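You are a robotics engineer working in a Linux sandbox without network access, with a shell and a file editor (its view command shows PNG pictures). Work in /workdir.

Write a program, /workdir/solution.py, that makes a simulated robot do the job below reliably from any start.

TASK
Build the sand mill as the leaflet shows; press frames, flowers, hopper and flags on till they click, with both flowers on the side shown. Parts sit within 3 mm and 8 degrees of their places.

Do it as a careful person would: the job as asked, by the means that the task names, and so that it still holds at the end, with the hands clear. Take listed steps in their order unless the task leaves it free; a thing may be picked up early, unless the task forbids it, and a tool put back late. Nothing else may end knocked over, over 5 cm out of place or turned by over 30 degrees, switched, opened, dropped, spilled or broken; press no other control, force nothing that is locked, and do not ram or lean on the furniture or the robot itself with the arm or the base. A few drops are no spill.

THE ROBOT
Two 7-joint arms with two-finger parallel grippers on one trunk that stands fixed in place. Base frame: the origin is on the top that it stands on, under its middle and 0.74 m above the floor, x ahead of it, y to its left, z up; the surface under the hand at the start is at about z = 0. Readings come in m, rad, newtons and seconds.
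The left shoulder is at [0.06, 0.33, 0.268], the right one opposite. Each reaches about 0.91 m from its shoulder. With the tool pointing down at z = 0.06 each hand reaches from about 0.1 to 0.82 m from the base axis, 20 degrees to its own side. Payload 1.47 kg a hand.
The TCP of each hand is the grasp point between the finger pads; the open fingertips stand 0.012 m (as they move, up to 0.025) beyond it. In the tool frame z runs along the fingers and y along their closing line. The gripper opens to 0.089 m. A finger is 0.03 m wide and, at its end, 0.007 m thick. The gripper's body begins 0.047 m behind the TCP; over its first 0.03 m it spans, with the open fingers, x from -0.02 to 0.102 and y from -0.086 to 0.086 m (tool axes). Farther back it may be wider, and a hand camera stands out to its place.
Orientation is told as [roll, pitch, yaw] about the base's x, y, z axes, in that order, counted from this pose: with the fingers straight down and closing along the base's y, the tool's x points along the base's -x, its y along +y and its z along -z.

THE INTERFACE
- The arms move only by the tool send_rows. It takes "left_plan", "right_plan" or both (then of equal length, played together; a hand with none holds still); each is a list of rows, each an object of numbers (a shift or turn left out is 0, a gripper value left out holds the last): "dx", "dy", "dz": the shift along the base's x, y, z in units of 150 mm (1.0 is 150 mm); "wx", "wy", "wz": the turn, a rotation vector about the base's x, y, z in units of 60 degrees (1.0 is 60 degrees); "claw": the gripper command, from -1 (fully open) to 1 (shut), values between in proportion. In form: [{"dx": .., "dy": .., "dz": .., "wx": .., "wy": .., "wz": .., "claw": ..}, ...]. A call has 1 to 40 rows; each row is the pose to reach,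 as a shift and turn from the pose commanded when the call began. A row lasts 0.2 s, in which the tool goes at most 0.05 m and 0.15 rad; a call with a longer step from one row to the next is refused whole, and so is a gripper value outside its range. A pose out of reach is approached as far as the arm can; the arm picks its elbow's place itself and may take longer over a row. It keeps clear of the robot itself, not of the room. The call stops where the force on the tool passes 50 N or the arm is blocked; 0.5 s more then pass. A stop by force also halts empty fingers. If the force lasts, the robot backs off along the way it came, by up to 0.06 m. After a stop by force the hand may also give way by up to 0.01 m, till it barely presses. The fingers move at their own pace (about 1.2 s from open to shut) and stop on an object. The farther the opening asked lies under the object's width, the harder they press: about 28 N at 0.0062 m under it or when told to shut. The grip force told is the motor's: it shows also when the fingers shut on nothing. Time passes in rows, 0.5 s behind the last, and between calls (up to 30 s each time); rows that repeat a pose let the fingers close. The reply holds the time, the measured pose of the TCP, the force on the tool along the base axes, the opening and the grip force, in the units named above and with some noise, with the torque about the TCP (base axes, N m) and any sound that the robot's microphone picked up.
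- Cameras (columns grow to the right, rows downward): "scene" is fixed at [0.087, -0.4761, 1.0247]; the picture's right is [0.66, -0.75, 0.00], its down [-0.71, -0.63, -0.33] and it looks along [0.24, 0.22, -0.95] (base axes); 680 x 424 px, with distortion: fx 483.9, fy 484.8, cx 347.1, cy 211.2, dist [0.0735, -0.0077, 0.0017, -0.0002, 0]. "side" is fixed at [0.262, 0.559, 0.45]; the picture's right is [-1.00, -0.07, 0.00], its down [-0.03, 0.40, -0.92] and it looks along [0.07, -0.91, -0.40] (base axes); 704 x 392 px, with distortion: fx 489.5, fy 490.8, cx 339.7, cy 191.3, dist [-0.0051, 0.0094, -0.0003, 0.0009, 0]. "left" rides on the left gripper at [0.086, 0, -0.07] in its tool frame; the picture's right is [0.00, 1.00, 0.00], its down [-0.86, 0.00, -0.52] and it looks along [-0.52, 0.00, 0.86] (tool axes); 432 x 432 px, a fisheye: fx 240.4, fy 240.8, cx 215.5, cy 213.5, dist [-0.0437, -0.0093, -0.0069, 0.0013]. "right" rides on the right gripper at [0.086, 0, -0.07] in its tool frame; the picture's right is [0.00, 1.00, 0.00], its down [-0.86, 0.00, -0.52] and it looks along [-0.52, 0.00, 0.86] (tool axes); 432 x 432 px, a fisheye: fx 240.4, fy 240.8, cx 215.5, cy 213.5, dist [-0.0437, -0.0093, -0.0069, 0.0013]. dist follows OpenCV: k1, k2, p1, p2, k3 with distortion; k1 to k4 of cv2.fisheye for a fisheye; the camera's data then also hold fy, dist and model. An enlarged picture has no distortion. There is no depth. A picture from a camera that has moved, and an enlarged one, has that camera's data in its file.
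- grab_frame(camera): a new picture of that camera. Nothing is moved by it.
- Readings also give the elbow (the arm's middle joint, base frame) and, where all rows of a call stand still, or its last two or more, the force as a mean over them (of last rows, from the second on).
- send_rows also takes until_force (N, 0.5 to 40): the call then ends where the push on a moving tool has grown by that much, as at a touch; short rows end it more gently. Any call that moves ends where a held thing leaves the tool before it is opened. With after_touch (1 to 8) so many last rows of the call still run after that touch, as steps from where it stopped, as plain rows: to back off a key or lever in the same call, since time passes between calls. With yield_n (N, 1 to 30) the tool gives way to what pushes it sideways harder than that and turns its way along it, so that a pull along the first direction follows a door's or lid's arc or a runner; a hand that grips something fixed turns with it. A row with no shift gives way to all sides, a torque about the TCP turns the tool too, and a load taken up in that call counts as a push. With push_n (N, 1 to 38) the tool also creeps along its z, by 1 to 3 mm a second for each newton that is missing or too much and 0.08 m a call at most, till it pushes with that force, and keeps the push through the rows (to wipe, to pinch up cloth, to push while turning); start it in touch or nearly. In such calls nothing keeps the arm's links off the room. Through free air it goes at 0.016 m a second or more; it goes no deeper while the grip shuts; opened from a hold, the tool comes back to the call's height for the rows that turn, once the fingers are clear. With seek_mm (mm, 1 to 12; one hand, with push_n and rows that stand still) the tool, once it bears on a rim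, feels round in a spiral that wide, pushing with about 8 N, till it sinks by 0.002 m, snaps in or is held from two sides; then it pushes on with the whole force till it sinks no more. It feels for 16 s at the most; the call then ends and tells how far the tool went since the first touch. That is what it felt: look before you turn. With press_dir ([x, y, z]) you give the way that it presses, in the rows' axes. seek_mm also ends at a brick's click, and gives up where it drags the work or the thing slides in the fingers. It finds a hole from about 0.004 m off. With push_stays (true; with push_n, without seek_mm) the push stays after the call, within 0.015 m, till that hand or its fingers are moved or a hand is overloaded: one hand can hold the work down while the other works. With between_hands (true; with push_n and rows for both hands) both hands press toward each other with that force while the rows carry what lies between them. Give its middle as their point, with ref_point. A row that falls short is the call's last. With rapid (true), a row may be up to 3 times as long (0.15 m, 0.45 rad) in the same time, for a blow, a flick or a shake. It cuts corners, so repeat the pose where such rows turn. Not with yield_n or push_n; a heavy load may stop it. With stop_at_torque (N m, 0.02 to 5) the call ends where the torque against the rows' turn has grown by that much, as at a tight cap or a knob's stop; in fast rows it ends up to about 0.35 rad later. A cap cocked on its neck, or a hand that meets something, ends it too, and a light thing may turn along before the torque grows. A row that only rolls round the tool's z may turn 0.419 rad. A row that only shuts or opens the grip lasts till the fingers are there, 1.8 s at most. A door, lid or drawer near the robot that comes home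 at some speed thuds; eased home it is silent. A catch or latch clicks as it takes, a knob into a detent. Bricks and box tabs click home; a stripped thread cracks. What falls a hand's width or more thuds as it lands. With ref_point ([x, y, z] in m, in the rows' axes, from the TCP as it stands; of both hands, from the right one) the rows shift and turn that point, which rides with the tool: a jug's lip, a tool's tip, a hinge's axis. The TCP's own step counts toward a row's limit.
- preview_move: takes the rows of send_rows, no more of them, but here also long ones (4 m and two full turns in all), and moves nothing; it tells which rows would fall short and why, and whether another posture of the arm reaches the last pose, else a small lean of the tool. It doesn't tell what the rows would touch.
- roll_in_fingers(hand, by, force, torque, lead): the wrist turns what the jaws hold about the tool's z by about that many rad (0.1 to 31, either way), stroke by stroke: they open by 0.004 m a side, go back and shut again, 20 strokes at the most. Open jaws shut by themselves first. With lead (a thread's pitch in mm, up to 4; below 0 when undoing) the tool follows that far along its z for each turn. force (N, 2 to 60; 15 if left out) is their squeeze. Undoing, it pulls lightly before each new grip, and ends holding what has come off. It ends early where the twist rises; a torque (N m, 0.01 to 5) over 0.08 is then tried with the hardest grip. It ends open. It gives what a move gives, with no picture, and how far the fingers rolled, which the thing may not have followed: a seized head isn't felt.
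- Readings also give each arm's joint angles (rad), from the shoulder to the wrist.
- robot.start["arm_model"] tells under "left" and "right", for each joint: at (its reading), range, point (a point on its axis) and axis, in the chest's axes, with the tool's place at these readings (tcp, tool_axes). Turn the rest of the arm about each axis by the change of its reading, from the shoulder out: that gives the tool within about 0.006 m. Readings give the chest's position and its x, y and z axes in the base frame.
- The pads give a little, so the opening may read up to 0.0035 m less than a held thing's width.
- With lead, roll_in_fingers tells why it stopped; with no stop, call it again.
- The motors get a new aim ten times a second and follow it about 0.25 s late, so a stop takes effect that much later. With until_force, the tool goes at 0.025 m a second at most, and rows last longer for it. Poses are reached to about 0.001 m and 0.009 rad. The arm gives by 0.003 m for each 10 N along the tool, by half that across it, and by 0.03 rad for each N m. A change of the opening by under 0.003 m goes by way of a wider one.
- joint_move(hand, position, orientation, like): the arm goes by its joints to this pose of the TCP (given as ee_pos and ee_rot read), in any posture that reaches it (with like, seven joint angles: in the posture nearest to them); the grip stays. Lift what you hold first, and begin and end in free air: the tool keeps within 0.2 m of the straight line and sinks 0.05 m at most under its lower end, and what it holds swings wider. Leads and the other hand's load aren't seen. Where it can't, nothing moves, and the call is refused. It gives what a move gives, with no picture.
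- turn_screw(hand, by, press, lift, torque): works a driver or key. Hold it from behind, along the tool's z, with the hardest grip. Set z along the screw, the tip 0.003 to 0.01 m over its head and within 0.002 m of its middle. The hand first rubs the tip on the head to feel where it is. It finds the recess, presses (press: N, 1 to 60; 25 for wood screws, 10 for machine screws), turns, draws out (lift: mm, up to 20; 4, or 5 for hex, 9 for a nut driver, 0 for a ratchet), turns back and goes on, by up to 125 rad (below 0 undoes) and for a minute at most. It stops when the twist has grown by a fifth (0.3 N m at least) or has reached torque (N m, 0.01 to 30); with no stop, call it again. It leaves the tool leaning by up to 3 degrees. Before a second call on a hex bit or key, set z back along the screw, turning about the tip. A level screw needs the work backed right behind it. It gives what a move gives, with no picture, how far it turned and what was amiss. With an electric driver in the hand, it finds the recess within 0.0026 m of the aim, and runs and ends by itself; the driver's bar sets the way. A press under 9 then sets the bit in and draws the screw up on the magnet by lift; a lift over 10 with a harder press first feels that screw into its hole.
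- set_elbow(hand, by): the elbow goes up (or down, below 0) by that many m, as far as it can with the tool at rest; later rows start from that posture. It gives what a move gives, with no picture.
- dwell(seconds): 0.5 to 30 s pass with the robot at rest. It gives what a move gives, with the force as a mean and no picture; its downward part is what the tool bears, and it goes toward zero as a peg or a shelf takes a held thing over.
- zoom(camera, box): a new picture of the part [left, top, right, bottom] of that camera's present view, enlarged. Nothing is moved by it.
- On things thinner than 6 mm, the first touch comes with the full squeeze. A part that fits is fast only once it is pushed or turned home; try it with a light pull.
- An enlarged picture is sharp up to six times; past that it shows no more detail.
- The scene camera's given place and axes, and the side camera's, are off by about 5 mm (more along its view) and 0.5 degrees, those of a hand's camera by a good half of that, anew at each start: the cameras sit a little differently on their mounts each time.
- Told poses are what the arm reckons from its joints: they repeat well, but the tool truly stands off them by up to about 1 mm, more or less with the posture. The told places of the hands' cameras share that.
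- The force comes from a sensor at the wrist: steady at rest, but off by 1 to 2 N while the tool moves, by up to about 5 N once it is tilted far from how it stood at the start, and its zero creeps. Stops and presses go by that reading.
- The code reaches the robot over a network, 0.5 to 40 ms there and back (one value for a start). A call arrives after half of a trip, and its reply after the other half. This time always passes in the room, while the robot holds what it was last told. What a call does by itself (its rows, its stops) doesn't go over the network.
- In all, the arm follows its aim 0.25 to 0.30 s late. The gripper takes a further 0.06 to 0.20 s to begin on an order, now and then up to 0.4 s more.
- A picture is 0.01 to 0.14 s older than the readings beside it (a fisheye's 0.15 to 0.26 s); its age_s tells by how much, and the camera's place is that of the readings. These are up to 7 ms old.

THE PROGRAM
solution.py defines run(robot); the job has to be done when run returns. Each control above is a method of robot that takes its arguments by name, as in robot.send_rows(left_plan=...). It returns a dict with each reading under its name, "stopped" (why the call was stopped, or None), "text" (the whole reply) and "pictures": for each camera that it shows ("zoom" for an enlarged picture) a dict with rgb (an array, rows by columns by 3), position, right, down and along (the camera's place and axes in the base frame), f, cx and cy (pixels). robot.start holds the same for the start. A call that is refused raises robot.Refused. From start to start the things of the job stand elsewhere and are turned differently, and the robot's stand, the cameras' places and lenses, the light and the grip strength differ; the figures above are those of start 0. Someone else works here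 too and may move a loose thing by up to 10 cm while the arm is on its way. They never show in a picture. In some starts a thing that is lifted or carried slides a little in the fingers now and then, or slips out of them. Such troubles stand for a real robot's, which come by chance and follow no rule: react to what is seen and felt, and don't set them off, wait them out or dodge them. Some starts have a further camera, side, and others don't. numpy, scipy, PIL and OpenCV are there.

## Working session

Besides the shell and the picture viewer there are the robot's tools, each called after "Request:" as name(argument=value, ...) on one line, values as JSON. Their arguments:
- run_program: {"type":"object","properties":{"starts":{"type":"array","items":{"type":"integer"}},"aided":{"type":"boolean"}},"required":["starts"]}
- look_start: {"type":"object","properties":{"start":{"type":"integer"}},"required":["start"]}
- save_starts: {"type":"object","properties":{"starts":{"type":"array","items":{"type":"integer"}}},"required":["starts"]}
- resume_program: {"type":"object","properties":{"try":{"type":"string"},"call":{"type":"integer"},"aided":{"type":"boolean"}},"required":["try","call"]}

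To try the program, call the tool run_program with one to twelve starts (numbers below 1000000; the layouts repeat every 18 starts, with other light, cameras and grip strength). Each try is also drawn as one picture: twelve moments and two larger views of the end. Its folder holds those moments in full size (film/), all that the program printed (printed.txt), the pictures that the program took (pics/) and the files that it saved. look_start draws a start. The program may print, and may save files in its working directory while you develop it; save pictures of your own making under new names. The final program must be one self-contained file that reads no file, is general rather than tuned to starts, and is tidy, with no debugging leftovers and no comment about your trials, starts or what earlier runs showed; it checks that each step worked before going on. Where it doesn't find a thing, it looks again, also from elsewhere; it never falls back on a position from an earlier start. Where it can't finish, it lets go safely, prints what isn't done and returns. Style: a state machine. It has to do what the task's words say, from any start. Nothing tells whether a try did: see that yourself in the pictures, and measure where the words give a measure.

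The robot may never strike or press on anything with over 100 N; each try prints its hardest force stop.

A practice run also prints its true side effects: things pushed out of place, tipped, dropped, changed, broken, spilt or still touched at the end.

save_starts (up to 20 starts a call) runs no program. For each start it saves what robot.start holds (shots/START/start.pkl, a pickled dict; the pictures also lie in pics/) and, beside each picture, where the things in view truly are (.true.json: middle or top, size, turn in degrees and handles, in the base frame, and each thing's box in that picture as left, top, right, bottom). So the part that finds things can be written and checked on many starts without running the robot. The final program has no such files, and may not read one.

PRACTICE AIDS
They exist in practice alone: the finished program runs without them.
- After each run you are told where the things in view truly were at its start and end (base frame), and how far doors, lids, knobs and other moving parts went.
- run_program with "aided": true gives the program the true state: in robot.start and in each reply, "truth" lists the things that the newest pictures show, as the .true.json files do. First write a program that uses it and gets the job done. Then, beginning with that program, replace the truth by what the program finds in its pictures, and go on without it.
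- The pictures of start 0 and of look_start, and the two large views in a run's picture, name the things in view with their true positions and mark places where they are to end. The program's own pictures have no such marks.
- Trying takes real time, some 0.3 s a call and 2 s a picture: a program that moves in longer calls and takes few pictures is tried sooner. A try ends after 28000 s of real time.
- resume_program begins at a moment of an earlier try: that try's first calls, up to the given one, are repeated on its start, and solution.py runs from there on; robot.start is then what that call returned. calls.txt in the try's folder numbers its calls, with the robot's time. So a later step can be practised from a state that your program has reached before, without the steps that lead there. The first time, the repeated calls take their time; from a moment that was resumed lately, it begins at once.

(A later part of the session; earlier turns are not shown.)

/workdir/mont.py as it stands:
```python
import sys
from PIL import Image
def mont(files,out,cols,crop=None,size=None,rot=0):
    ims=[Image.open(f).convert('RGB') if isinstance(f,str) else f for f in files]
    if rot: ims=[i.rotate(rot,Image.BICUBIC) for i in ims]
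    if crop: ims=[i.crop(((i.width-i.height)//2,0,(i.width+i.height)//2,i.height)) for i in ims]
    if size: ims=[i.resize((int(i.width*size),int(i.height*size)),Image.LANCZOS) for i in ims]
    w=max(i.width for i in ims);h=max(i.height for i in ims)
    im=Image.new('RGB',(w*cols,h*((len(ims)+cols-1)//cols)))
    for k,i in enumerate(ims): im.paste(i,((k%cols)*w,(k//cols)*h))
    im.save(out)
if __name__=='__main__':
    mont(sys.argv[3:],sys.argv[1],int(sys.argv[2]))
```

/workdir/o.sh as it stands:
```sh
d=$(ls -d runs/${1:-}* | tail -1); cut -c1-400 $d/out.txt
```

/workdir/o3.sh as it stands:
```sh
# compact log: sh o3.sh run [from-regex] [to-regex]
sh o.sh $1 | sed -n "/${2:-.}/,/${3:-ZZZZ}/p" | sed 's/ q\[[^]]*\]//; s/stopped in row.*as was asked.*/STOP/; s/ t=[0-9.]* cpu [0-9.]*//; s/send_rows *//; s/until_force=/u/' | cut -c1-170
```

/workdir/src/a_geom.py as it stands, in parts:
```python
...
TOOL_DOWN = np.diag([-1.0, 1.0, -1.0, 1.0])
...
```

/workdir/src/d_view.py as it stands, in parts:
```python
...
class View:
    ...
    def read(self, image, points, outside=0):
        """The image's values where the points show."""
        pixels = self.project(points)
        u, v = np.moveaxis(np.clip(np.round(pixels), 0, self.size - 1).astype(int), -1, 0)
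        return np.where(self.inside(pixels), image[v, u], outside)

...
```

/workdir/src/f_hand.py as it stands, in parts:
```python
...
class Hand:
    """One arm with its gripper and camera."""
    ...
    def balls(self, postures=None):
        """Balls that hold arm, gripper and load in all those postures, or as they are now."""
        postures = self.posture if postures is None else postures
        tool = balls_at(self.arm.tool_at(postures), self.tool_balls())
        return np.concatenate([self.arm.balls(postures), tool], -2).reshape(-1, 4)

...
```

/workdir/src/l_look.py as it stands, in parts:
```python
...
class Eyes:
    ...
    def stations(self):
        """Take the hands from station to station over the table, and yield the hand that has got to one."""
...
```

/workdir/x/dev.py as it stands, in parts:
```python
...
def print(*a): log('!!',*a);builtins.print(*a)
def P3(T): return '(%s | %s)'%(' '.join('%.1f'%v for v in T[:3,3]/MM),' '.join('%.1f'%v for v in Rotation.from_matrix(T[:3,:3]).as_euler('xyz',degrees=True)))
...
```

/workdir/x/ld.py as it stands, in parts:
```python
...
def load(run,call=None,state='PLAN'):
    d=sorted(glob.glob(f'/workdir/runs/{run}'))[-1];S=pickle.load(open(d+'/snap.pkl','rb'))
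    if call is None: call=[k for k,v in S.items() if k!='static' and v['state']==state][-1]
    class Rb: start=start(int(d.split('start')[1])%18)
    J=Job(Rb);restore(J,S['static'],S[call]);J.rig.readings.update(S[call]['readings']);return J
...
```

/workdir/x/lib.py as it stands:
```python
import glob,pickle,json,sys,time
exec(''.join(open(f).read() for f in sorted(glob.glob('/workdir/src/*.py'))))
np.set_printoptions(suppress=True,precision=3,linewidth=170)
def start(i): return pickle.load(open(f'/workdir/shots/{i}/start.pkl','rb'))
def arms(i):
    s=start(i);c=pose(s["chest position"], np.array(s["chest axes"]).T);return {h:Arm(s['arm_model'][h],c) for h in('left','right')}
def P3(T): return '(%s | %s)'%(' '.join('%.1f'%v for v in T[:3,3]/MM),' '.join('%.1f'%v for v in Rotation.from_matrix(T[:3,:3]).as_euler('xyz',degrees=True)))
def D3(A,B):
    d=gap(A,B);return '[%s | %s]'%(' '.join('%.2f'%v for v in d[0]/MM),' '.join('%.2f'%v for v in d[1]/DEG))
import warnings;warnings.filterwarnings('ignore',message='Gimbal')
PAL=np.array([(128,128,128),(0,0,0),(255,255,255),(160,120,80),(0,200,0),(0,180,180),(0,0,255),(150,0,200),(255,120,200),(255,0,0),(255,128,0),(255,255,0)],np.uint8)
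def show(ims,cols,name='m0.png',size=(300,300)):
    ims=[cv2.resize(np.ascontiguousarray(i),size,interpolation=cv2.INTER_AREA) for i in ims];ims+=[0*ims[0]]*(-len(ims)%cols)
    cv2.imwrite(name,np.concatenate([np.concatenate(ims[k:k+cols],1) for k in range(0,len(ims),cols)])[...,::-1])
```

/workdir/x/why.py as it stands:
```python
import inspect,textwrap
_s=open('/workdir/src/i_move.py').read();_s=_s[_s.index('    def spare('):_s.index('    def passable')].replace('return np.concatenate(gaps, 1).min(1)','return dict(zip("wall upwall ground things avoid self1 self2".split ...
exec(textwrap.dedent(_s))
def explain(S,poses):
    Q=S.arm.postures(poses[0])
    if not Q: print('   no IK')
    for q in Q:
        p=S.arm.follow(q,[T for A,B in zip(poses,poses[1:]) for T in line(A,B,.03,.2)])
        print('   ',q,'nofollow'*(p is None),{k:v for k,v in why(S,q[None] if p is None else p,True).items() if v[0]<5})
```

```bash
cd /workdir && grep -E "#76[5-9]|#77[01]" runs/037_start8/out.txt | cut -c1-420; tail -5 runs/037_start8/calls.txt | cut -c1-400; python3 mont.py m0.png 1 runs/037_start8/fit065.jpg runs/037_start8/fit071.jpg runs/037_start8/fit072.jpg; cat src/e_arm.py
```

```text
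   #765 t=1177.6 cpu 0.2 joint_move  right (462.9 -221.0 372.6 | 0.2 13.2 140.0) F[0.0, 0.4, 0.2] w0.0/18 q[0.34 -0.30 0.03 1.97 -0.20 1.36 1.10] dq 0.04
   #767 t=1178.6 cpu 0.0 grab_frame right
   #768 t=1181.6 cpu 0.7 joint_move  right (188.5 -316.9 423.2 | 19.8 4.8 87.2) F[0.3, 0.2, 0.0] w0.0/18 q[-1.03 -1.01 0.47 2.06 0.13 2.25 0.90] dq 0.03
   #769 t=1186.3 cpu 0.0 joint_move  right (41.4 -283.2 395.5 | -4.6 0.1 -30.4) F[0.2, 0.2, 0.0] w0.0/18 q[0.33 -1.38 0.15 2.27 0.13 2.31 -2.17] dq 3.10 the right forearm leant on something, up to 60 N hardest press of base, trunk or arm so far: 56 N stops so far: 1 stopped (right hand): the arm was blocked (forearm on something outside); the commanded pose is now the measured one
   #770 t=1188.6 cpu 0.1 joint_move  left (285.4 93.1 286.2 | -0.3 -18.8 -79.9) F[0.6, 0.9, 0.2] w26.7/0 q[0.63 -0.74 0.04 2.58 0.28 1.08 2.30] dq 0.05 hardest press of base, trunk or arm so far: 56 N stops so far: 1
   #771 t=1193.6 cpu 0.1 joint_move  right (286.2 -274.8 286.1 | -0.2 -18.7 80.0) F[0.1, -0.1, 0.0] w0.0/18 q[-0.11 -0.97 0.01 2.64 0.34 1.45 1.60] dq 0.02 hardest press of base, trunk or arm so far: 56 N stops so far: 1
767 1178.6 s grab_frame
768 1181.6 s joint_move
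769 1186.3 s joint_move
770 1188.6 s joint_move
771 1193.6 s joint_move
# ---------------------------------------------------------------------------
# The robot's shape and kinematics
# ---------------------------------------------------------------------------

WIDE_OPEN = 88.8 * MM
# Boxes in mm (x, y and z, each from and to). A finger's count from its pad's tip, the others from the TCP.
FINGER_BOXES = np.array([(-15, 15, 0, 7, -38, 0), (-9, 9, 0, 12, -38, -10), (-15, 15, 3, 19, -54, -38),
                         (-10, 10, 10, 34, -69, -48)])
PALM_BOXES = np.array([(-22, 22, -53, 53, -77, -47), (-32, 32, -53, 53, -110, -77), (-39, 39, -50, 50, -150, -110),
                       (66, 104, -16, 16, -100, -58), (30, 80, -6, 6, -120, -85)])
JOINT_GIVE = np.array([0.8, 0.8, 1.2, 1.4, 1.4, 1.2, 1.2]) * 1e-3   # rad for each N m
# Balls in the base frame (centre and radius) that hold the stand between the arms.
TRUNK_BALLS = np.array([(0, 0, 0.02, 0.055), (0, 0, 0.06, 0.055), (0, 0, 0.1, 0.045), (0.045, 0, 0.105, 0.04),
                        *((-0.015 - 0.012 * i, 0, 0.14 + 0.04 * i, 0.035) for i in range(16))])


def tip_reach(width):
    """How far the fingertips stand beyond the TCP: their linkage swings on an arc."""
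    return math.sqrt((55 * MM) ** 2 - (width / 2 - 8.9 * MM) ** 2) - 30 * MM


def fingers_mesh():
    """The open fingers as the hand's own camera sees them."""
    tip = tip_reach(WIDE_OPEN) / MM
    pads = prism(oblong(15, 3.5), tip - 36, tip).copies((0,), (-49.1, 49.1))
    return pads + prism(oblong(9, 2), tip - 36, tip - 10).copies((0,), (-54.6, 54.6))


FINGERS = Kind("fingers", "dark", fingers_mesh(), 2, [])


def gripper_boxes(width):
    """The gripper at that opening as boxes in the tool frame: n x 3 axes x (from, to)."""
    finger = FINGER_BOXES.reshape(-1, 3, 2) * MM + np.array([0, width / 2, tip_reach(width)])[:, None]
    other = finger.copy()
    other[:, 1] = -finger[:, 1, ::-1]
    links = np.array([(-10, 10), (-42, 42), (-85, -44)]) * MM + np.outer(EY, (-width / 2, width / 2))
    return np.concatenate([finger, other, [links], PALM_BOXES.reshape(-1, 3, 2) * MM])


def box_corners(boxes):
    return np.array([corner for box in boxes for corner in itertools.product(*box)])


def box_triangles(boxes, margin=0.0):
    return np.concatenate([
        prism(oblong(*(np.ptp(box[:2], axis=1) / 2 + margin)) + box[:2].mean(1), box[2, 0] - margin,
              box[2, 1] + margin).triangles for box in boxes])


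def box_balls(boxes, size):
    """Balls that fill the boxes, one for each cell of about that size."""
    balls = []
    for box in boxes:
        cells = np.ceil(np.ptp(box, axis=1) / size - 1e-6).astype(int)
        side = np.ptp(box, axis=1) / cells
        centres = box[:, 0] + (np.indices(cells).reshape(3, -1).T + 0.5) * side
        balls.append(np.c_[centres, np.full(len(centres), 0.42 * norm(side))])
    return np.concatenate(balls)


def box_distance(boxes, points):
    """For each point, the distance to the nearest box (below 0 inside)."""
    beyond = np.abs(points[:, None] - boxes.mean(2)) - np.ptp(boxes, axis=2) / 2
    return (np.linalg.norm(np.maximum(beyond, 0), axis=2) + np.minimum(beyond.max(2), 0)).min(1)


def balls_at(T, balls):
    """The balls at one pose or at many."""
    centres = balls[:, :3] @ T[..., :3, :3].swapaxes(-1, -2) + T[..., None, :3, 3]
    return np.concatenate([centres, np.broadcast_to(balls[:, 3:], centres[..., :1].shape)], -1)


def ball_gaps(a, b):
    """The gaps between two sets of balls: ... x len(a) x len(b)."""
    p, q = a[..., :3], b[..., :3].swapaxes(-1, -2)
    squares = (p * p).sum(-1, keepdims=True) + (q * q).sum(-2, keepdims=True) - 2 * p @ q
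    return np.sqrt(np.abs(squares)) - a[..., None, 3] - b[..., None, :, 3]


class Arm:
    """One arm's kinematics. Postures are arrays of seven angles, and may come many at once."""

    def __init__(self, model, chest):
        self.known = np.array(model["at"])
        self.limits = np.array(model["range"])
        self.points = apply(chest, model["point"])
        self.axes = unit(np.array(model["axis"]) @ chest[:3, :3].T)
        self.tool = chest @ pose(model["tcp"], Rotation.from_matrix(np.array(model["tool_axes"]).T).as_matrix())
        self.shoulder, self.mirror = self.points[1], np.sign(self.axes[0, 2])
        self._crosses = np.array([np.cross(np.eye(3), axis) for axis in self.axes])
        self._wrap_in_balls()

    def _wrap_in_balls(self):
        shoulder, upper, elbow, wrist, flange = self.points[[1, 2, 3, 5, 6]]
        rise, side, out, across = unit(upper - shoulder), *self.axes[[1, 3, 5]] * self.mirror
        fore = self.axes[4] * np.sign(self.axes[4] @ (wrist - elbow))
        along = self.tool[:3, 2]
        balls = [(0, shoulder * [1, 1, 0] - 0.025 * EZ, 0.07)]
        balls += [(0, shoulder * [1, 1, share], 0.055) for share in np.linspace(0.15, 1, 7)]
        balls += [(1, shoulder + side * d, 0.06) for d in (0.04, 0.08)]
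        balls += [(2, shoulder + rise * a + side * d, 0.056) for a, d in ((0.06, 0.075), (0.12, 0.045), (0.18, 0.005))]
        balls += [(3, upper - 0.06 * rise, 0.054), (3, elbow, 0.056), (3, elbow - 0.06 * out, 0.056)]
        balls += [(4, (elbow + wrist - 0.24 * fore) / 2 - 0.06 * out, 0.052), (4, wrist - 0.23 * fore - 0.025 * out, 0.052)]
        balls += [(5, wrist - fore * a - across * d, r) for a, d, r in (
            (0.19, 0, 0.045), (0.145, 0.005, 0.04), (0.1, 0.035, 0.037), (0.05, 0.06, 0.04), (0, 0.055, 0.046))]
        balls += [(6, wrist, 0.05), (6, (wrist + flange - 0.095 * along) / 2, 0.047)]
        balls += [(6, flange - along * a, 0.046) for a in (0.02, 0.055, 0.09)]
        self.links = np.array([link for link, _, _ in balls])
        self.centres = np.array([[*centre, 1] for _, centre, _ in balls])
        self.radii = np.array([radius for _, _, radius in balls])

    def motions(self, postures):
        """How the foot and each link have moved from the known posture: ... x 8 x 4 x 4."""
        angles = (np.asarray(postures) - self.known)[..., None, None]
        joints = np.zeros(angles.shape[:-2] + (4, 4))
        joints[..., :3, :3] = np.sin(angles) * self._crosses + (1 - np.cos(angles)) * (self._crosses @ self._crosses)
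        joints[..., :3, 3] = -np.einsum("...ij,...j->...i", joints[..., :3, :3], self.points)
        joints += np.eye(4)
        chain = [np.broadcast_to(np.eye(4), joints[..., 0, :, :].shape)]
        for i in range(7):
            chain.append(chain[-1] @ joints[..., i, :, :])
        return np.stack(chain, -3)

    def tool_at(self, postures):
        return self.motions(postures)[..., 7, :, :] @ self.tool

    def balls(self, postures):
        centres = np.einsum("...ij,...j->...i", self.motions(postures)[..., self.links, :, :], self.centres)
        centres[..., 3] = self.radii
        return centres

    def twists(self, links):
        """How the tool shifts and turns with each joint: ... x 7 x 6."""
        joints, tcp = links[..., :7, :3, :], (links[..., 7:, :, :] @ self.tool)[..., :3, 3]
        axes = (joints[..., :3] @ self.axes[..., None])[..., 0]
        points = (joints[..., :3] @ self.points[..., None])[..., 0] + joints[..., 3]
        return np.concatenate([np.cross(axes, tcp - points), axes], -1)

    def give(self, posture, force, lever):
        """The shift and turn by which the tool yields to a force that acts so far from the TCP."""
        links = self.motions(posture)
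        J, along = self.twists(links), (links[7] @ self.tool)[:3, 2]
        wrench = np.r_[force, np.cross(lever, force)]
        yielding = J.T @ (JOINT_GIVE * (J @ wrench)) + wrench * np.repeat([0.17 * MM, 0.022], 3)
        return yielding[:3] + 0.11 * MM * along * (along @ force), yielding[3:]

    def solve(self, goals, seeds, elbow_freedom=1.0):
        """Postures near the seeds that reach the goals, and which of them do so within the joints' ranges."""
        q = np.array(seeds, float)
        freedom = np.array([1, 1, elbow_freedom, 1, 1, 1, 1])
        for _ in range(14):
            links = self.motions(q)
            tools = links[:, 7] @ self.tool
            miss = np.c_[goals[..., :3, 3] - tools[:, :3, 3],
                         0.3 * rotvec(goals[..., :3, :3] @ tools[:, :3, :3].swapaxes(1, 2))]
            if np.abs(miss).max() < 1e-4:
                break
            J = self.twists(links) * np.repeat([1, 0.3], 3) * freedom[:, None]
            step = (J @ np.linalg.solve(J.swapaxes(1, 2) @ J + 1e-4 * np.eye(6), miss[..., None]))[..., 0] * freedom
            q += step / np.maximum(1, np.abs(step).max(1, keepdims=True) / 0.7)
        q[:, ::2] = wrap(q[:, ::2])
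        within = ((q > self.limits[:, 0] + 0.1) & (q < self.limits[:, 1] - 0.1)).all(1)
        return q, within & (np.abs(miss).max(1) < 1e-3)

    def follow(self, posture, poses):
        """The postures that rows through these poses lead to, or None if the arm cannot follow them."""
        path = [np.asarray(posture)]
        for T in poses:
            q, good = self.solve(T, path[-1:])
            if not good[0] or np.abs(q[0] - path[-1]).max() > 0.45:
                return None
            path.append(q[0])

    def strain(self, q):
        """How awkward postures are."""
        spare = np.minimum(q - self.limits[:, 0], self.limits[:, 1] - q)
        straight_wrist = np.maximum(0, 0.45 - np.abs(q[..., 5]))
        return (0.8 * np.abs(q[..., 2]) + 0.25 * np.abs(q[..., 4]) + 0.08 * np.abs(q[..., 6]) + 3 * straight_wrist
                + 3 * np.maximum(0, 0.35 - spare).sum(-1) + 1.5 * np.maximum(0, 1.1 - q[..., 3]))

    def choices(self, goals):
        """For each of many goals nine postures, and their strains: infinite where they do not reach it."""
        way = goals[:, :3, 3] - 0.2 * goals[:, :3, 2] - self.shoulder
        seeds = np.array([(heading(to) * self.mirror - 0.7 * elbow, 0, elbow, 2, roll, 1.2, 0)
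                          for to in way for elbow in (0, -0.7, 0.7) for roll in (0, -1.6, 1.6)])
        goals = np.repeat(goals, 9, 0)
        left_over = rotvec(self.tool_at(seeds)[:, :3, :3].swapaxes(1, 2) @ goals[:, :3, :3])[:, 2]
        seeds[:, 6] = left_over * np.sign(self.axes[6] @ self.tool[:3, 2])
        q, good = self.solve(goals, seeds, elbow_freedom=0.15)
        return q.reshape(-1, 9, 7), np.where(good, self.strain(q), np.inf).reshape(-1, 9)

    def postures(self, goal):
        """The different postures that reach the goal, the easiest first."""
        (q,), (strains,) = self.choices(goal[None])
        q = q[np.argsort(strains)[:np.isfinite(strains).sum()]]
        return [p for i, p in enumerate(q) if not (np.abs(q[:i] - p).max(1, initial=0) < 0.3).any()]
```

View /workdir/m0.png

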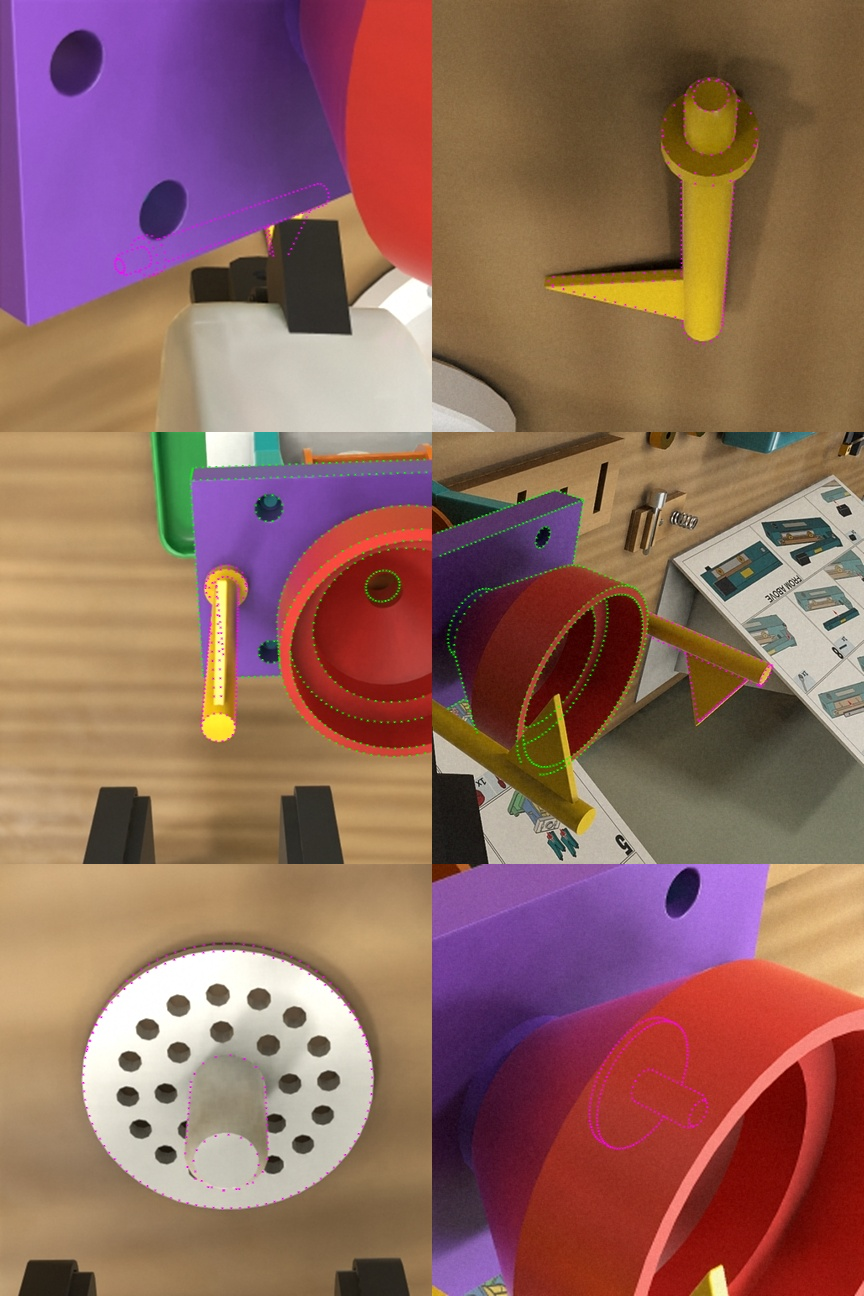

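```bash
cd /workdir && grep -h "joint_move" runs/03[5-9]*/out.txt | grep -o "dq [0-9.]*" | awk '{n++; if($2>0.15)a++; if($2>0.3)b++} END{print n,a,b}'; grep "joint_move" runs/03[0-9]*/out.txt | awk '{for(i=1;i<=NF;i++) if($i=="dq" && $(i+1)>0.2) print}' | cut -c1-230; grep -c REFUSED runs/03[5-9]*/out.txt
cat > x/t18.py <<'E'
exec(open('x/ld.py').read())
J=load('037_start8',760);print(J.eyes.surveys,J.world.low,J.world.high)
def jump(self,q,goal):
    print(self.name,P3(goal@TOOL_DOWN),np.round(q,2));r=self.rig.readings;r[self.name+'_joint angles']=q;r[self.name+'_ee_pos']=goal[:3,3];r[self.name+'_ee_rot']=Rotation.from_matrix((goal@TOOL_DOWN)[:3,:3]).as_euler('xyz');self.aim=goal
Hand.jump=jump
for h in J.eyes.stations(): print('station')
print(J.hands[1].arm.limits.T)
q=np.array([0.33,-1.38,0.15,2.27,0.13,2.31,-2.17]);print(np.c_[J.hands[1].arm.links,J.hands[1].arm.balls(q)][13:22])
E
OMP_NUM_THREADS=1 python3 x/t18.py; ls runs/037_start8/film | tail -3
```

```text
1091 19 2
runs/033_start0/out.txt:   #68 t=92.2 cpu 0.8 joint_move  right (210.8 -63.4 80.4 | -47.2 -15.9 -149.8) F[-0.7, -0.7, 1.3] w6.4/28 q[0.33 -0.04 0.22 2.72 1.03 1.04 -0.67] dq 0.21
runs/033_start0/out.txt:   #76 t=109.1 cpu 0.4 joint_move  left (194.5 -92.1 285.1 | -12.9 -5.3 127.1) F[0.4, 0.2, 0.0] w88.8/0 q[1.06 0.02 0.30 1.83 -0.17 1.47 0.46] dq 0.22
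runs/033_start11/out.txt:   #260 t=345.7 cpu 0.6 joint_move  left (359.7 -84.2 237.0 | 9.3 -2.6 -168.4) F[-0.1, -0.3, -0.1] w8.0/27 q[0.60 0.04 0.31 2.00 0.12 0.98 1.05] dq 0.32
runs/036_start11/out.txt:   #102 t=151.5 cpu 0.7 joint_move  left (398.4 -65.8 213.7 | 11.8 0.7 -169.8) F[-0.2, -0.1, -0.1] w8.0/28 q[0.64 0.06 0.20 2.07 0.12 0.83 0.94] dq 0.23
runs/036_start8/out.txt:   #259 t=387.0 cpu 0.0 joint_move  left (317.8 -58.5 219.3 | -0.1 0.3 -179.8) F[0.8, 0.1, -0.4] w8.1/22 q[0.72 -0.00 0.27 2.07 -0.01 1.07 0.99] dq 0.27
runs/036_start8/out.txt:   #400 t=601.9 cpu 0.0 joint_move  left (184.2 -100.6 145.2 | 0.2 -39.0 -5.2) F[-0.9, 2.3, -0.7] w74.4/0 q[1.33 0.04 0.23 2.35 -0.92 0.92 -1.03] dq 0.22
runs/036_start8/out.txt:   #410 t=611.0 cpu 0.4 joint_move  right (318.0 -211.2 70.1 | -1.1 57.9 -90.9) F[0.4, 0.7, -0.8] w36.3/22 q[0.12 0.01 -0.34 2.81 1.17 1.12 -2.77] dq 0.34
runs/036_start8/out.txt:   #449 t=677.6 cpu 0.5 joint_move  left (184.0 -100.3 144.1 | -0.1 -39.0 -5.0) F[-0.7, 2.2, -0.8] w74.4/0 q[1.32 0.04 0.23 2.35 -0.92 0.92 -1.02] dq 0.23
runs/037_start0/out.txt:   #423 t=617.4 cpu 0.5 joint_move  right (248.2 -561.7 70.1 | 3.3 -19.3 80.0) F[-0.4, -0.2, 0.5] w52.0/0 q[-0.69 -0.06 -0.31 2.59 0.21 0.90 0.58] dq 0.21
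runs/037_start8/out.txt:   #262 t=394.6 cpu 0.0 joint_move  left (317.8 -59.9 219.4 | 0.1 -0.1 179.7) F[0.6, 0.1, -0.2] w8.1/21 q[0.77 0.00 0.22 2.06 0.00 1.07 0.98] dq 0.22
runs/037_start8/out.txt:   #537 t=819.1 cpu 0.5 joint_move  right (439.6 -126.3 186.6 | 3.2 -21.4 -86.3) F[-0.3, 0.9, -0.7] w4.0/20 q[0.47 0.04 0.20 2.13 -0.38 1.18 -0.80] dq 0.21
runs/037_start8/out.txt:   #769 t=1186.3 cpu 0.0 joint_move  right (41.4 -283.2 395.5 | -4.6 0.1 -30.4) F[0.2, 0.2, 0.0] w0.0/18 q[0.33 -1.38 0.15 2.27 0.13 2.31 -2.17] dq 3.10 the right forearm leant on something, up to 60 N hard
runs/035_start0/out.txt:0
runs/035_start11/out.txt:2
runs/035_start2/out.txt:3
runs/036_start0/out.txt:0
runs/036_start11/out.txt:1
runs/036_start8/out.txt:7
runs/037_start0/out.txt:0
runs/037_start11/out.txt:1
runs/037_start16/out.txt:3
runs/037_start8/out.txt:3
runs/038_start11/out.txt:0
runs/039_start11/out.txt:0
4 [-0.064 -0.528] [0.732 1.046]
left (212.4 281.4 365.5 | 0.0 11.2 -20.0) [-0.62 -1.06  0.42  2.28  0.25  2.01  2.46]
right (147.2 -26.7 372.4 | -0.0 13.2 -50.0) [ 0.16 -0.83  0.56  2.18  0.64  1.72 -1.62]
station
right (462.8 -220.8 372.4 | -0.0 13.2 140.0) [ 0.38 -0.3   0.    1.97 -0.21  1.36  1.11]
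station
right (295.8 -308.5 505.3 | 2.1 -35.3 58.7) [-1.6  -0.89  0.3   1.92  0.93  2.42  1.26]
right (27.4 -304.3 385.6 | -0.0 3.2 20.0) [-2.77 -1.46 -0.09  2.35 -0.1   2.19 -0.05]
station
right (172.5 -227.6 444.6 | 8.6 -7.4 54.0) [-2.22 -1.43  0.16  1.91  0.02  2.79  0.  ]
right (146.1 -419.6 458.0 | 1.3 1.8 136.0) [-1.08 -1.02  0.08  2.07  0.06  2.05 -0.24]
right (400.5 -286.8 372.4 | -0.0 13.2 -150.0) [ 0.06 -0.62 -0.    2.24  0.11  1.32 -0.48]
station
left (476.3 328.3 372.0 | 0.0 13.2 -160.0) [ 0.05 -0.38  0.    2.07 -0.09  1.24  0.42]
station
left (119.8 217.3 372.0 | 0.0 13.2 -10.0) [ 0.78 -1.01  0.    2.34  0.15  2.   -2.48]
station
left (159.7 36.7 372.0 | 0.0 13.2 60.0) [ 1.1  -0.68 -0.    2.26  0.19  1.44 -1.01]
station
left (382.6 -51.0 372.0 | 0.0 13.2 130.0) [ 0.87 -0.11  0.    1.82  0.    1.2  -0.01]
station
[[-3.054 -2.025 -3.054 -0.052 -3.054 -1.658 -3.054]
 [ 3.054  2.059  3.054  3.159  3.054  3.107  3.054]]
[[ 3.    -0.156 -0.404  0.312  0.054]
 [ 3.    -0.205 -0.413  0.375  0.056]
 [ 3.    -0.185 -0.468  0.383  0.056]
 [ 4.    -0.173 -0.454  0.445  0.052]
 [ 4.    -0.167 -0.404  0.508  0.052]
 [ 5.    -0.148 -0.367  0.529  0.045]
 [ 5.    -0.114 -0.355  0.557  0.04 ]
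 [ 5.    -0.07  -0.366  0.586  0.037]
 [ 5.    -0.025 -0.371  0.619  0.04 ]]
09_904s.png
10_1057s.png
11_1194s.png
```

```bash
cd /workdir && grep -h "joint_move" runs/03[5-7]*/out.txt | grep -o "q\[[^]]*" | cut -c3- | python3 -c "
import sys,numpy as np
q=np.loadtxt(sys.stdin);print(np.percentile(q,[0,1,99,100],axis=0).round(2))"; sh o3.sh 037_start8 '== 590 PICK' '== 655' | grep -v "^   #" | cut -c1-150;  python3 mont.py m0.png 2 runs/037_start8/fit05[89].jpg runs/037_start8/fit06[0124].jpg; python3 -c "
import cv2;a=cv2.imread('m0.png');cv2.imwrite('m0.png',cv2.resize(a,None,fx=.7,fy=.7,interpolation=cv2.INTER_AREA))"
```

```text
[[-2.12 -1.46 -0.96  0.68 -1.57 -1.13 -2.94]
 [-1.03 -1.17 -0.66  1.2  -1.08 -0.27 -2.78]
 [ 2.26  0.75  0.62  2.99  1.85  2.31  2.77]
 [ 2.72  0.98  0.65  3.02  2.27  2.64  2.91]]
== 590 PICK_UP clicks 3 flag left seat 14 HO (170.5 -206.3 7.5 | -111.5 -82.7 -162.6) lean 2 cost 0.3
  fit58 flag s 0.81 c 0.83 n 333 v2 (170.2 -206.6 6.5 | -113.1 -84.1 -160.8) moved [-0.2 -0.3 -1.0 | -0.3 1.5 0.2]
!! PICK_UP: seen from close by, the flag needs another grasp
== 597 RECOVER clicks 3
== 598 PLAN clicks 3
== 598 PICK_UP clicks 3 flag left seat 14 HO (202.9 -383.2 8.1 | -45.7 -64.6 -150.4) lean 14 cost 0.6
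  fit59 flag s 0.60 c 0.72 n 198 v2 (202.6 -383.1 8.2 | -45.5 -64.9 -152.1) moved [-0.3 0.1 0.0 | -0.2 0.3 -1.5]
== 609 HAND_OVER clicks 3
  fit60 flag s 0.58 c 0.80 n 250 v2 (258.9 161.2 196.7 | -13.1 -57.4 138.4) moved [-1.2 1.3 -3.4 | -2.8 -0.8 0.7]
== 623 INSERT clicks 3
  fit61 flag s 0.68 c 0.89 n 210 v2 (318.2 -132.0 205.6 | 0.5 -0.4 -92.1) moved [-0.8 0.0 -0.5 | -0.5 -0.6 -2.3]
  fit61 roof s 0.79 c 0.97 n 1090 v2 (317.3 -89.8 169.5 | -0.0 -0.0 -90.1) moved [-1.1 0.7 -0.2 | -0.0 0.0 -0.2]
  HOLD (14.0 -0.9 78.3 | -164.5 -0.4 92.1)
  fit62 flag s 0.65 c 0.82 n 236 v2 (317.5 -131.9 194.6 | 0.3 -0.5 -92.0) moved [0.3 0.1 0.1 | -0.2 -0.4 -1.8]
  fit62 roof s 0.79 c 0.97 n 975 v2 (317.5 -89.8 169.4 | -0.0 -0.0 -90.1) moved [0.2 -0.0 -0.1 | -0.0 0.0 -0.0]
  HOLD (14.3 -0.9 78.3 | -164.2 -0.7 93.9)
  fit63 roof s 0.80 c 0.93 n 560 v2 (317.1 -91.0 169.9 | -0.3 -0.1 -90.2) moved [-1.3 -0.4 0.2 | -0.1 0.3 -0.3]
  fit63 floor s 0.79 c 0.94 n 737 v2 (317.5 -91.6 95.6 | 0.0 0.0 89.9) moved [-0.9 -1.1 -0.2 | -0.0 0.0 -0.2]
  CHECK roof 0.9 mm 0.3 deg (-0.7 -0.5 170.1 | -0.3 -0.1 -0.1)
== 652 INSPECT clicks 5
  fit64 flag s 0.55 c 0.82 n 249 v2 (317.7 -132.1 181.7 | 0.0 -0.3 -90.5) moved [-0.8 0.4 0.0 | -0.3 -0.0 -0.6]
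  fit64 roof s 0.80 c 0.87 n 853 v2 (317.8 -89.9 169.6 | -0.0 -0.0 -90.0) moved [-0.6 0.6 -0.1 | -0.0 0.0 -0.2]
  CHECK flag 0.2 mm 0.6 deg (42.2 -0.0 181.8 | 0.0 -0.3 -0.5)
== 655 PLAN clicks 5
```

View /workdir/m0.png

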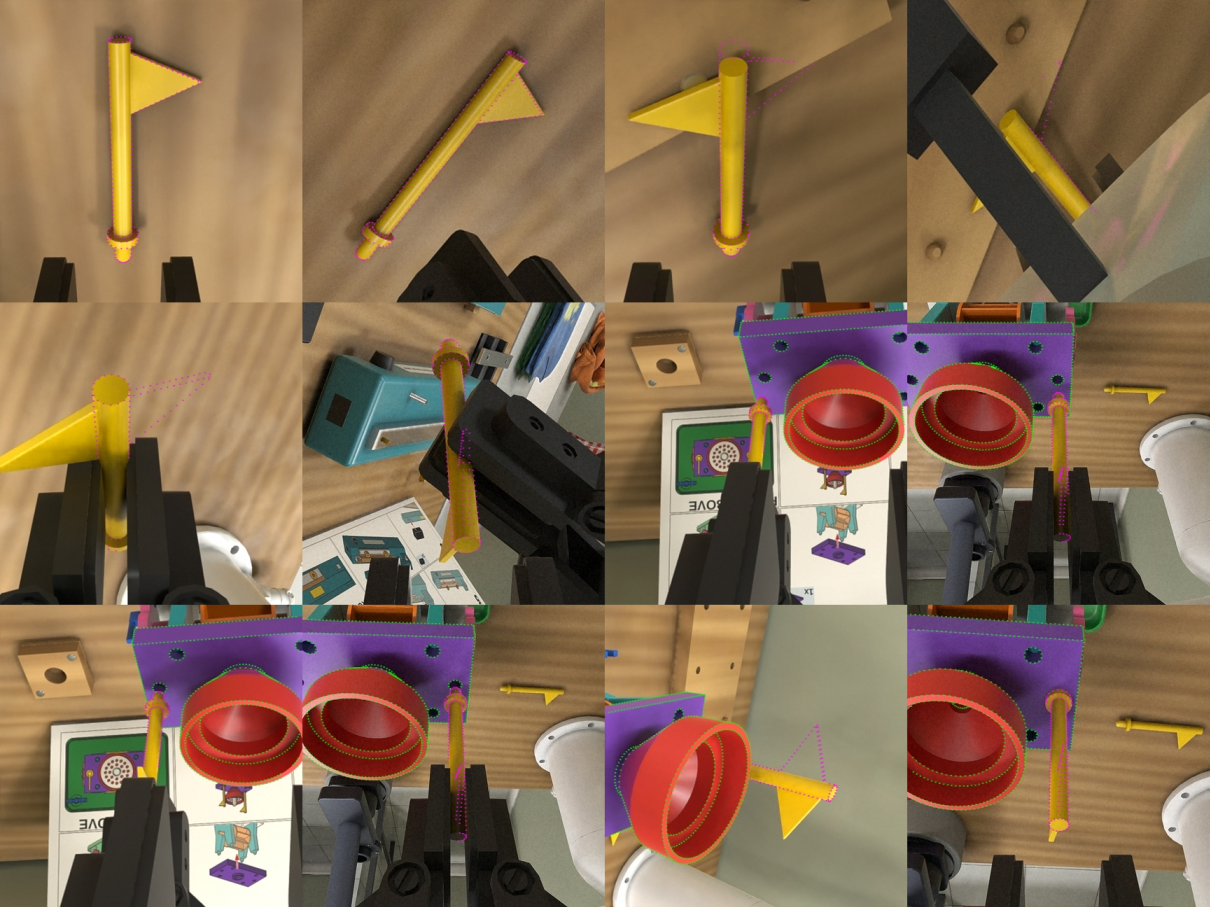

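```bash
cd /workdir && sed -n '60,240p' src/g_find.py
```

```text
    def gain(self, poses):
        return self.covered(poses).reshape(len(poses), -1) @ self.values.ravel()

    def match(self, T):
        """The cells that speak for the pose, and all that speak."""
        cells = self.covered(T[None])[0]
        inside, around = self.values[cells], self.values[grown(cells, 5) & ~grown(cells, 1)]
        return np.array([inside.clip(0).sum(), np.abs(inside).clip(0.1).sum() + around.clip(0).sum()])


def outline_match(patches, T):
    """How well the pose explains the patches, from 0 to 1."""
    support, total = sum((patch.match(T) for patch in patches), np.array([0, 1]))
    return support / total


def outline_poses(kind, point, patches, support):
    """Different poses near the point, on something up to that high, that fill the patches well; the best first."""
    def placed(rests, values):
        tilts = Rotation.from_rotvec(values[:, 3:] * (1, 1, 0)) * Rotation.from_rotvec(values[:, 3:] * EZ)
        T = rests.copy()
        T[:, :3, :3] = tilts.as_matrix() @ rests[:, :3, :3]
        T[:, :2, 3] = values[:, :2] - T[:, :2, :3] @ kind.middle
        T[:, 2, 3] = values[:, 2] - (T[:, 2, :3] @ kind.corners.T).min(1)
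        return T

    rests = np.array([turn(EZ * yaw * DEG) @ rest for rest in kind.rests
                      for yaw in range(0, 360 // (kind.folds or 12) if abs(rest[2, 2]) > 0.99 else 360, 20)])
    values = np.zeros((len(rests), 6))   # x, y, the height of its lowest point, two tilts and the yaw
    values[:, :3] = point - placed(rests, values)[:, :3] @ np.r_[kind.middle, 1]
    for keep, size in ((32, 14), (20, 9), (14, 6), (10, 4), (8, 2.5), (8, 1.5)):
        brood = 400 // len(rests)
        noise = RANDOM.normal(size=(len(rests), brood, 6)) * size * (MM, MM, 0.7 * MM, 0.6 * DEG, 0.6 * DEG, DEG)
        noise *= np.linspace(0, 1, brood)[:, None] ** 0.5
        tried = values[:, None] + noise
        tried[..., 2] = tried[..., 2].clip(0, support)
        poses = placed(np.repeat(rests, brood, 0), tried.reshape(-1, 6))
        gains = sum(patch.gain(poses) for patch in patches).reshape(-1, brood)
        gains = gains - np.abs(gains) * 0.15 * np.linalg.norm(tried[..., 3:5], axis=2)
        order = np.argsort(-gains.max(1))[:keep]
        rests, values = rests[order], tried[order, gains.argmax(1)[order]]
    poses = []
    for T in placed(rests, values):
        if all(kind.miss(T, other)[1] > 18 * DEG for other in poses):
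            poses.append(T)
    return poses[:3]


def best_fit(kind, guesses, views, others, slack=4):
    """Of some rough poses, the one whose edges fit the views best, as a fitted body."""
    def merit(body):
        sunk = max(0, -apply(body.pose, kind.corners)[:, 2].min() - 2 * MM)
        upside_down = body.pose[2, 2] < -0.9
        return (body.score - 0.3 - sunk / (20 * MM) - 0.08 * upside_down) * body.points

    bodies = [body_of(Part(kind, T), slack) for T in guesses]
    for body in bodies:
        fit([body], views, others, reach=3 * MM)
    DEBUG.append([(int(math.acos(np.clip(b.pose[2,2],-1,1))/DEG), round(float(b.score),2), b.points) for b in bodies])
    return max(bodies, key=merit)


def near(parts, point, distance=0.08):
    return [part.piece for part in parts if norm(part.middle - point) < part.kind.radius + distance]


def colour_share(pieces, views, cover):
    """What share of the pieces' visible skin has its own colour in the views."""
    hits = [[False]]
    for (kind, T), view in itertools.product(pieces, views):
        skin = apply(T, kind.skin[spread(kind.skin, kind.radius / 10)])
        in_shade = SHADES.get(kind.colour, kind.colour)
        lit = skin[view.shows(skin, cover) & (view.read(view.mask("dark"), skin) == 0)]
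        lit = lit[spread(unit(lit - view.eye), kind.radius / 10 / norm(skin[0] - view.eye))]
        hits.append(view.read(grown(view.mask(kind.colour) | view.mask(in_shade), 2), lit))
    return np.concatenate(hits).mean()


class Finder:
    """Finds parts in some wide views of a still scene. What has been found no longer counts as evidence."""

    def __init__(self, views, region, close_views=lambda points: []):
        self.views, self.region, self.close_views = views, region, close_views
        self.found = []
        self.taken = [np.zeros(view.labels.shape, bool) for view in views]
        indices = [np.arange(view.labels.size, dtype=np.int32).reshape(view.labels.shape) for view in views]
        self.pixels = [view.read(image, VOLUME) for view, image in zip(views, indices)]
        self.bare = self.count(~grown(~view.mask("wood"), 2) for view in views)

    def count(self, masks):
        """For each cell of the volume, in how many of the views' masks it shows."""
        return sum(mask.ravel()[pixels].astype(np.int8) for mask, pixels in zip(masks, self.pixels))

    def note(self, part):
        self.found.append(part)
        for view, taken in zip(self.views, self.taken):
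            taken |= grown(view.silhouette(triangles_of([part.piece])), 2)

    def seeds(self, kind):
        """Points where the views agree on a patch of the kind's colour, the likeliest first."""
        votes = self.count(grown(self.own(view, kind), 2) for view in self.views)
        votes = (2 * votes - 2 - 5 * self.bare).clip(0).astype(np.float32) * self.region
        plan = votes.max(2)
        blobs = ndimage.gaussian_filter(plan, 0.45 * kind.radius / CELL)
        blobs -= 1.3 * ndimage.gaussian_filter(plan, 0.9 * kind.radius / CELL)
        peaks = np.argwhere((blobs == ndimage.maximum_filter(blobs, 5)) & (blobs > 0.04))
        for i, j in sorted(peaks, key=lambda peak: -blobs[tuple(peak)])[:8]:
            window = np.s_[max(0, i - 3):i + 4, max(0, j - 3):j + 4]
            yield np.average(VOLUME[window].reshape(-1, 3), 0, votes[window].ravel() ** 4 + 1e-6)

    def own(self, view, kind):
        """Where the view shows that kind's colour, other than as a fringe or on parts found so far."""
        alike = {"red": ("red", "pink", "orange"), "yellow": ("yellow", "pink")}.get(kind.colour, [kind.colour])
        known = grown(view.silhouette(triangles_of(p.piece for p in self.found if p.kind.colour in alike)), 2)
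        return ndimage.binary_opening(view.mask(kind.colour), np.ones((2, 2))) & ~known

    def evidence(self, kind, point):
        """The views that show most of the kind's colour round the point, and their patches."""
        patches = {}
        for view, taken in zip(self.views, self.taken):
            own, wood = self.own(view, kind), view.mask("wood")
            fringe = grown(own, 1) & ~own
            background = np.where(wood | view.mask("other"), 1.0, 0.15) * ~(own | fringe | taken)
            patches[view] = Patch(view, own + 0.5 * (fringe & ~wood) - background, point, kind)
        amounts = {view: patch.values[24:-24, 24:-24].clip(0).sum() for view, patch in patches.items()}
        views = sorted(filter(amounts.get, patches), key=lambda view: -amounts[view] / norm(view.eye - point) ** 3)[:4]
        return views, [patches[view] for view in views]

    def confirms(self, part, others):
        """Whether the views still show the part in its place."""
        return colour_share([part.piece], self.views, triangles_of([part.piece] + near(others, part.middle, 0.15))) > 0.6

    def find(self, kind):
        """One more part of that kind, or None."""
        candidates = []
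        for point in self.seeds(kind):
            views, patches = self.evidence(kind, point)
            if len(views) >= 2:
                under = [part.skin[np.linalg.norm(part.skin - point, axis=1) < kind.radius, 2] for part in self.found]
                guesses = outline_poses(kind, point, patches, max(np.concatenate([[24 * MM], *under])))
                candidates.append((outline_match(patches, guesses[0]), guesses, views, patches, point))
                if candidates[-1][0] > 0.85:
                    break
        for match, guesses, views, patches, point in sorted(candidates, key=lambda candidate: -candidate[0])[:3]:
            if match > 0.4:
                close = self.close_views(apply(guesses[0], kind.corners))
                body = best_fit(kind, guesses, close + views[:4 - len(close)], near(self.found, point))
                DEBUG.append((round(float(match), 2), round(float(outline_match(patches, body.pose)), 2)))
                if body.score > 0.45 and body.score + outline_match(patches, body.pose) > 1.1:
                    self.note(Part(kind, body.pose))
                    return self.found[-1]
        return None

    def leaflet(self, base):
        """The leaflet, which leans somewhere behind the base."""
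        places = lattice(np.arange(0.3, 0.7, 0.01), base.middle[1] + np.arange(-0.3, 0.3, 0.015), [0]).reshape(-1, 1, 3)
        points = places + LEAFLET.skin[spread(LEAFLET.skin, 30 * MM)]
        votes = sum(view.read(view.mask("white") - 2.0 * view.mask("wood") - 0.5 * view.mask("other"), points)
                    for view in self.views)
        body = Body([(LEAFLET, pose(places[votes.sum(1).argmax(), 0]))], (15, 15, 0.1, 0.1, 0.1, 6))
        fit([body], self.views, reach=15 * MM)
        return Part(LEAFLET, body.pose)

    def clutter(self, low, high):
        """Points on the hull of all else that stands on the table between two corners."""
        filled = (self.bare == 0) & (self.count(self.taken) == 0) & (sum(pixels > 0 for pixels in self.pixels) > 0)
        filled &= ((VOLUME[..., :2] > low) & (VOLUME[..., :2] < high)).all(-1)
        filled[..., 0] = ndimage.binary_opening(filled[..., 0], np.ones((3, 3)))
        filled = np.logical_and.accumulate(filled, 2)
        return VOLUME[filled & ~ndimage.binary_erosion(filled, border_value=1)]


DEBUG = []
```

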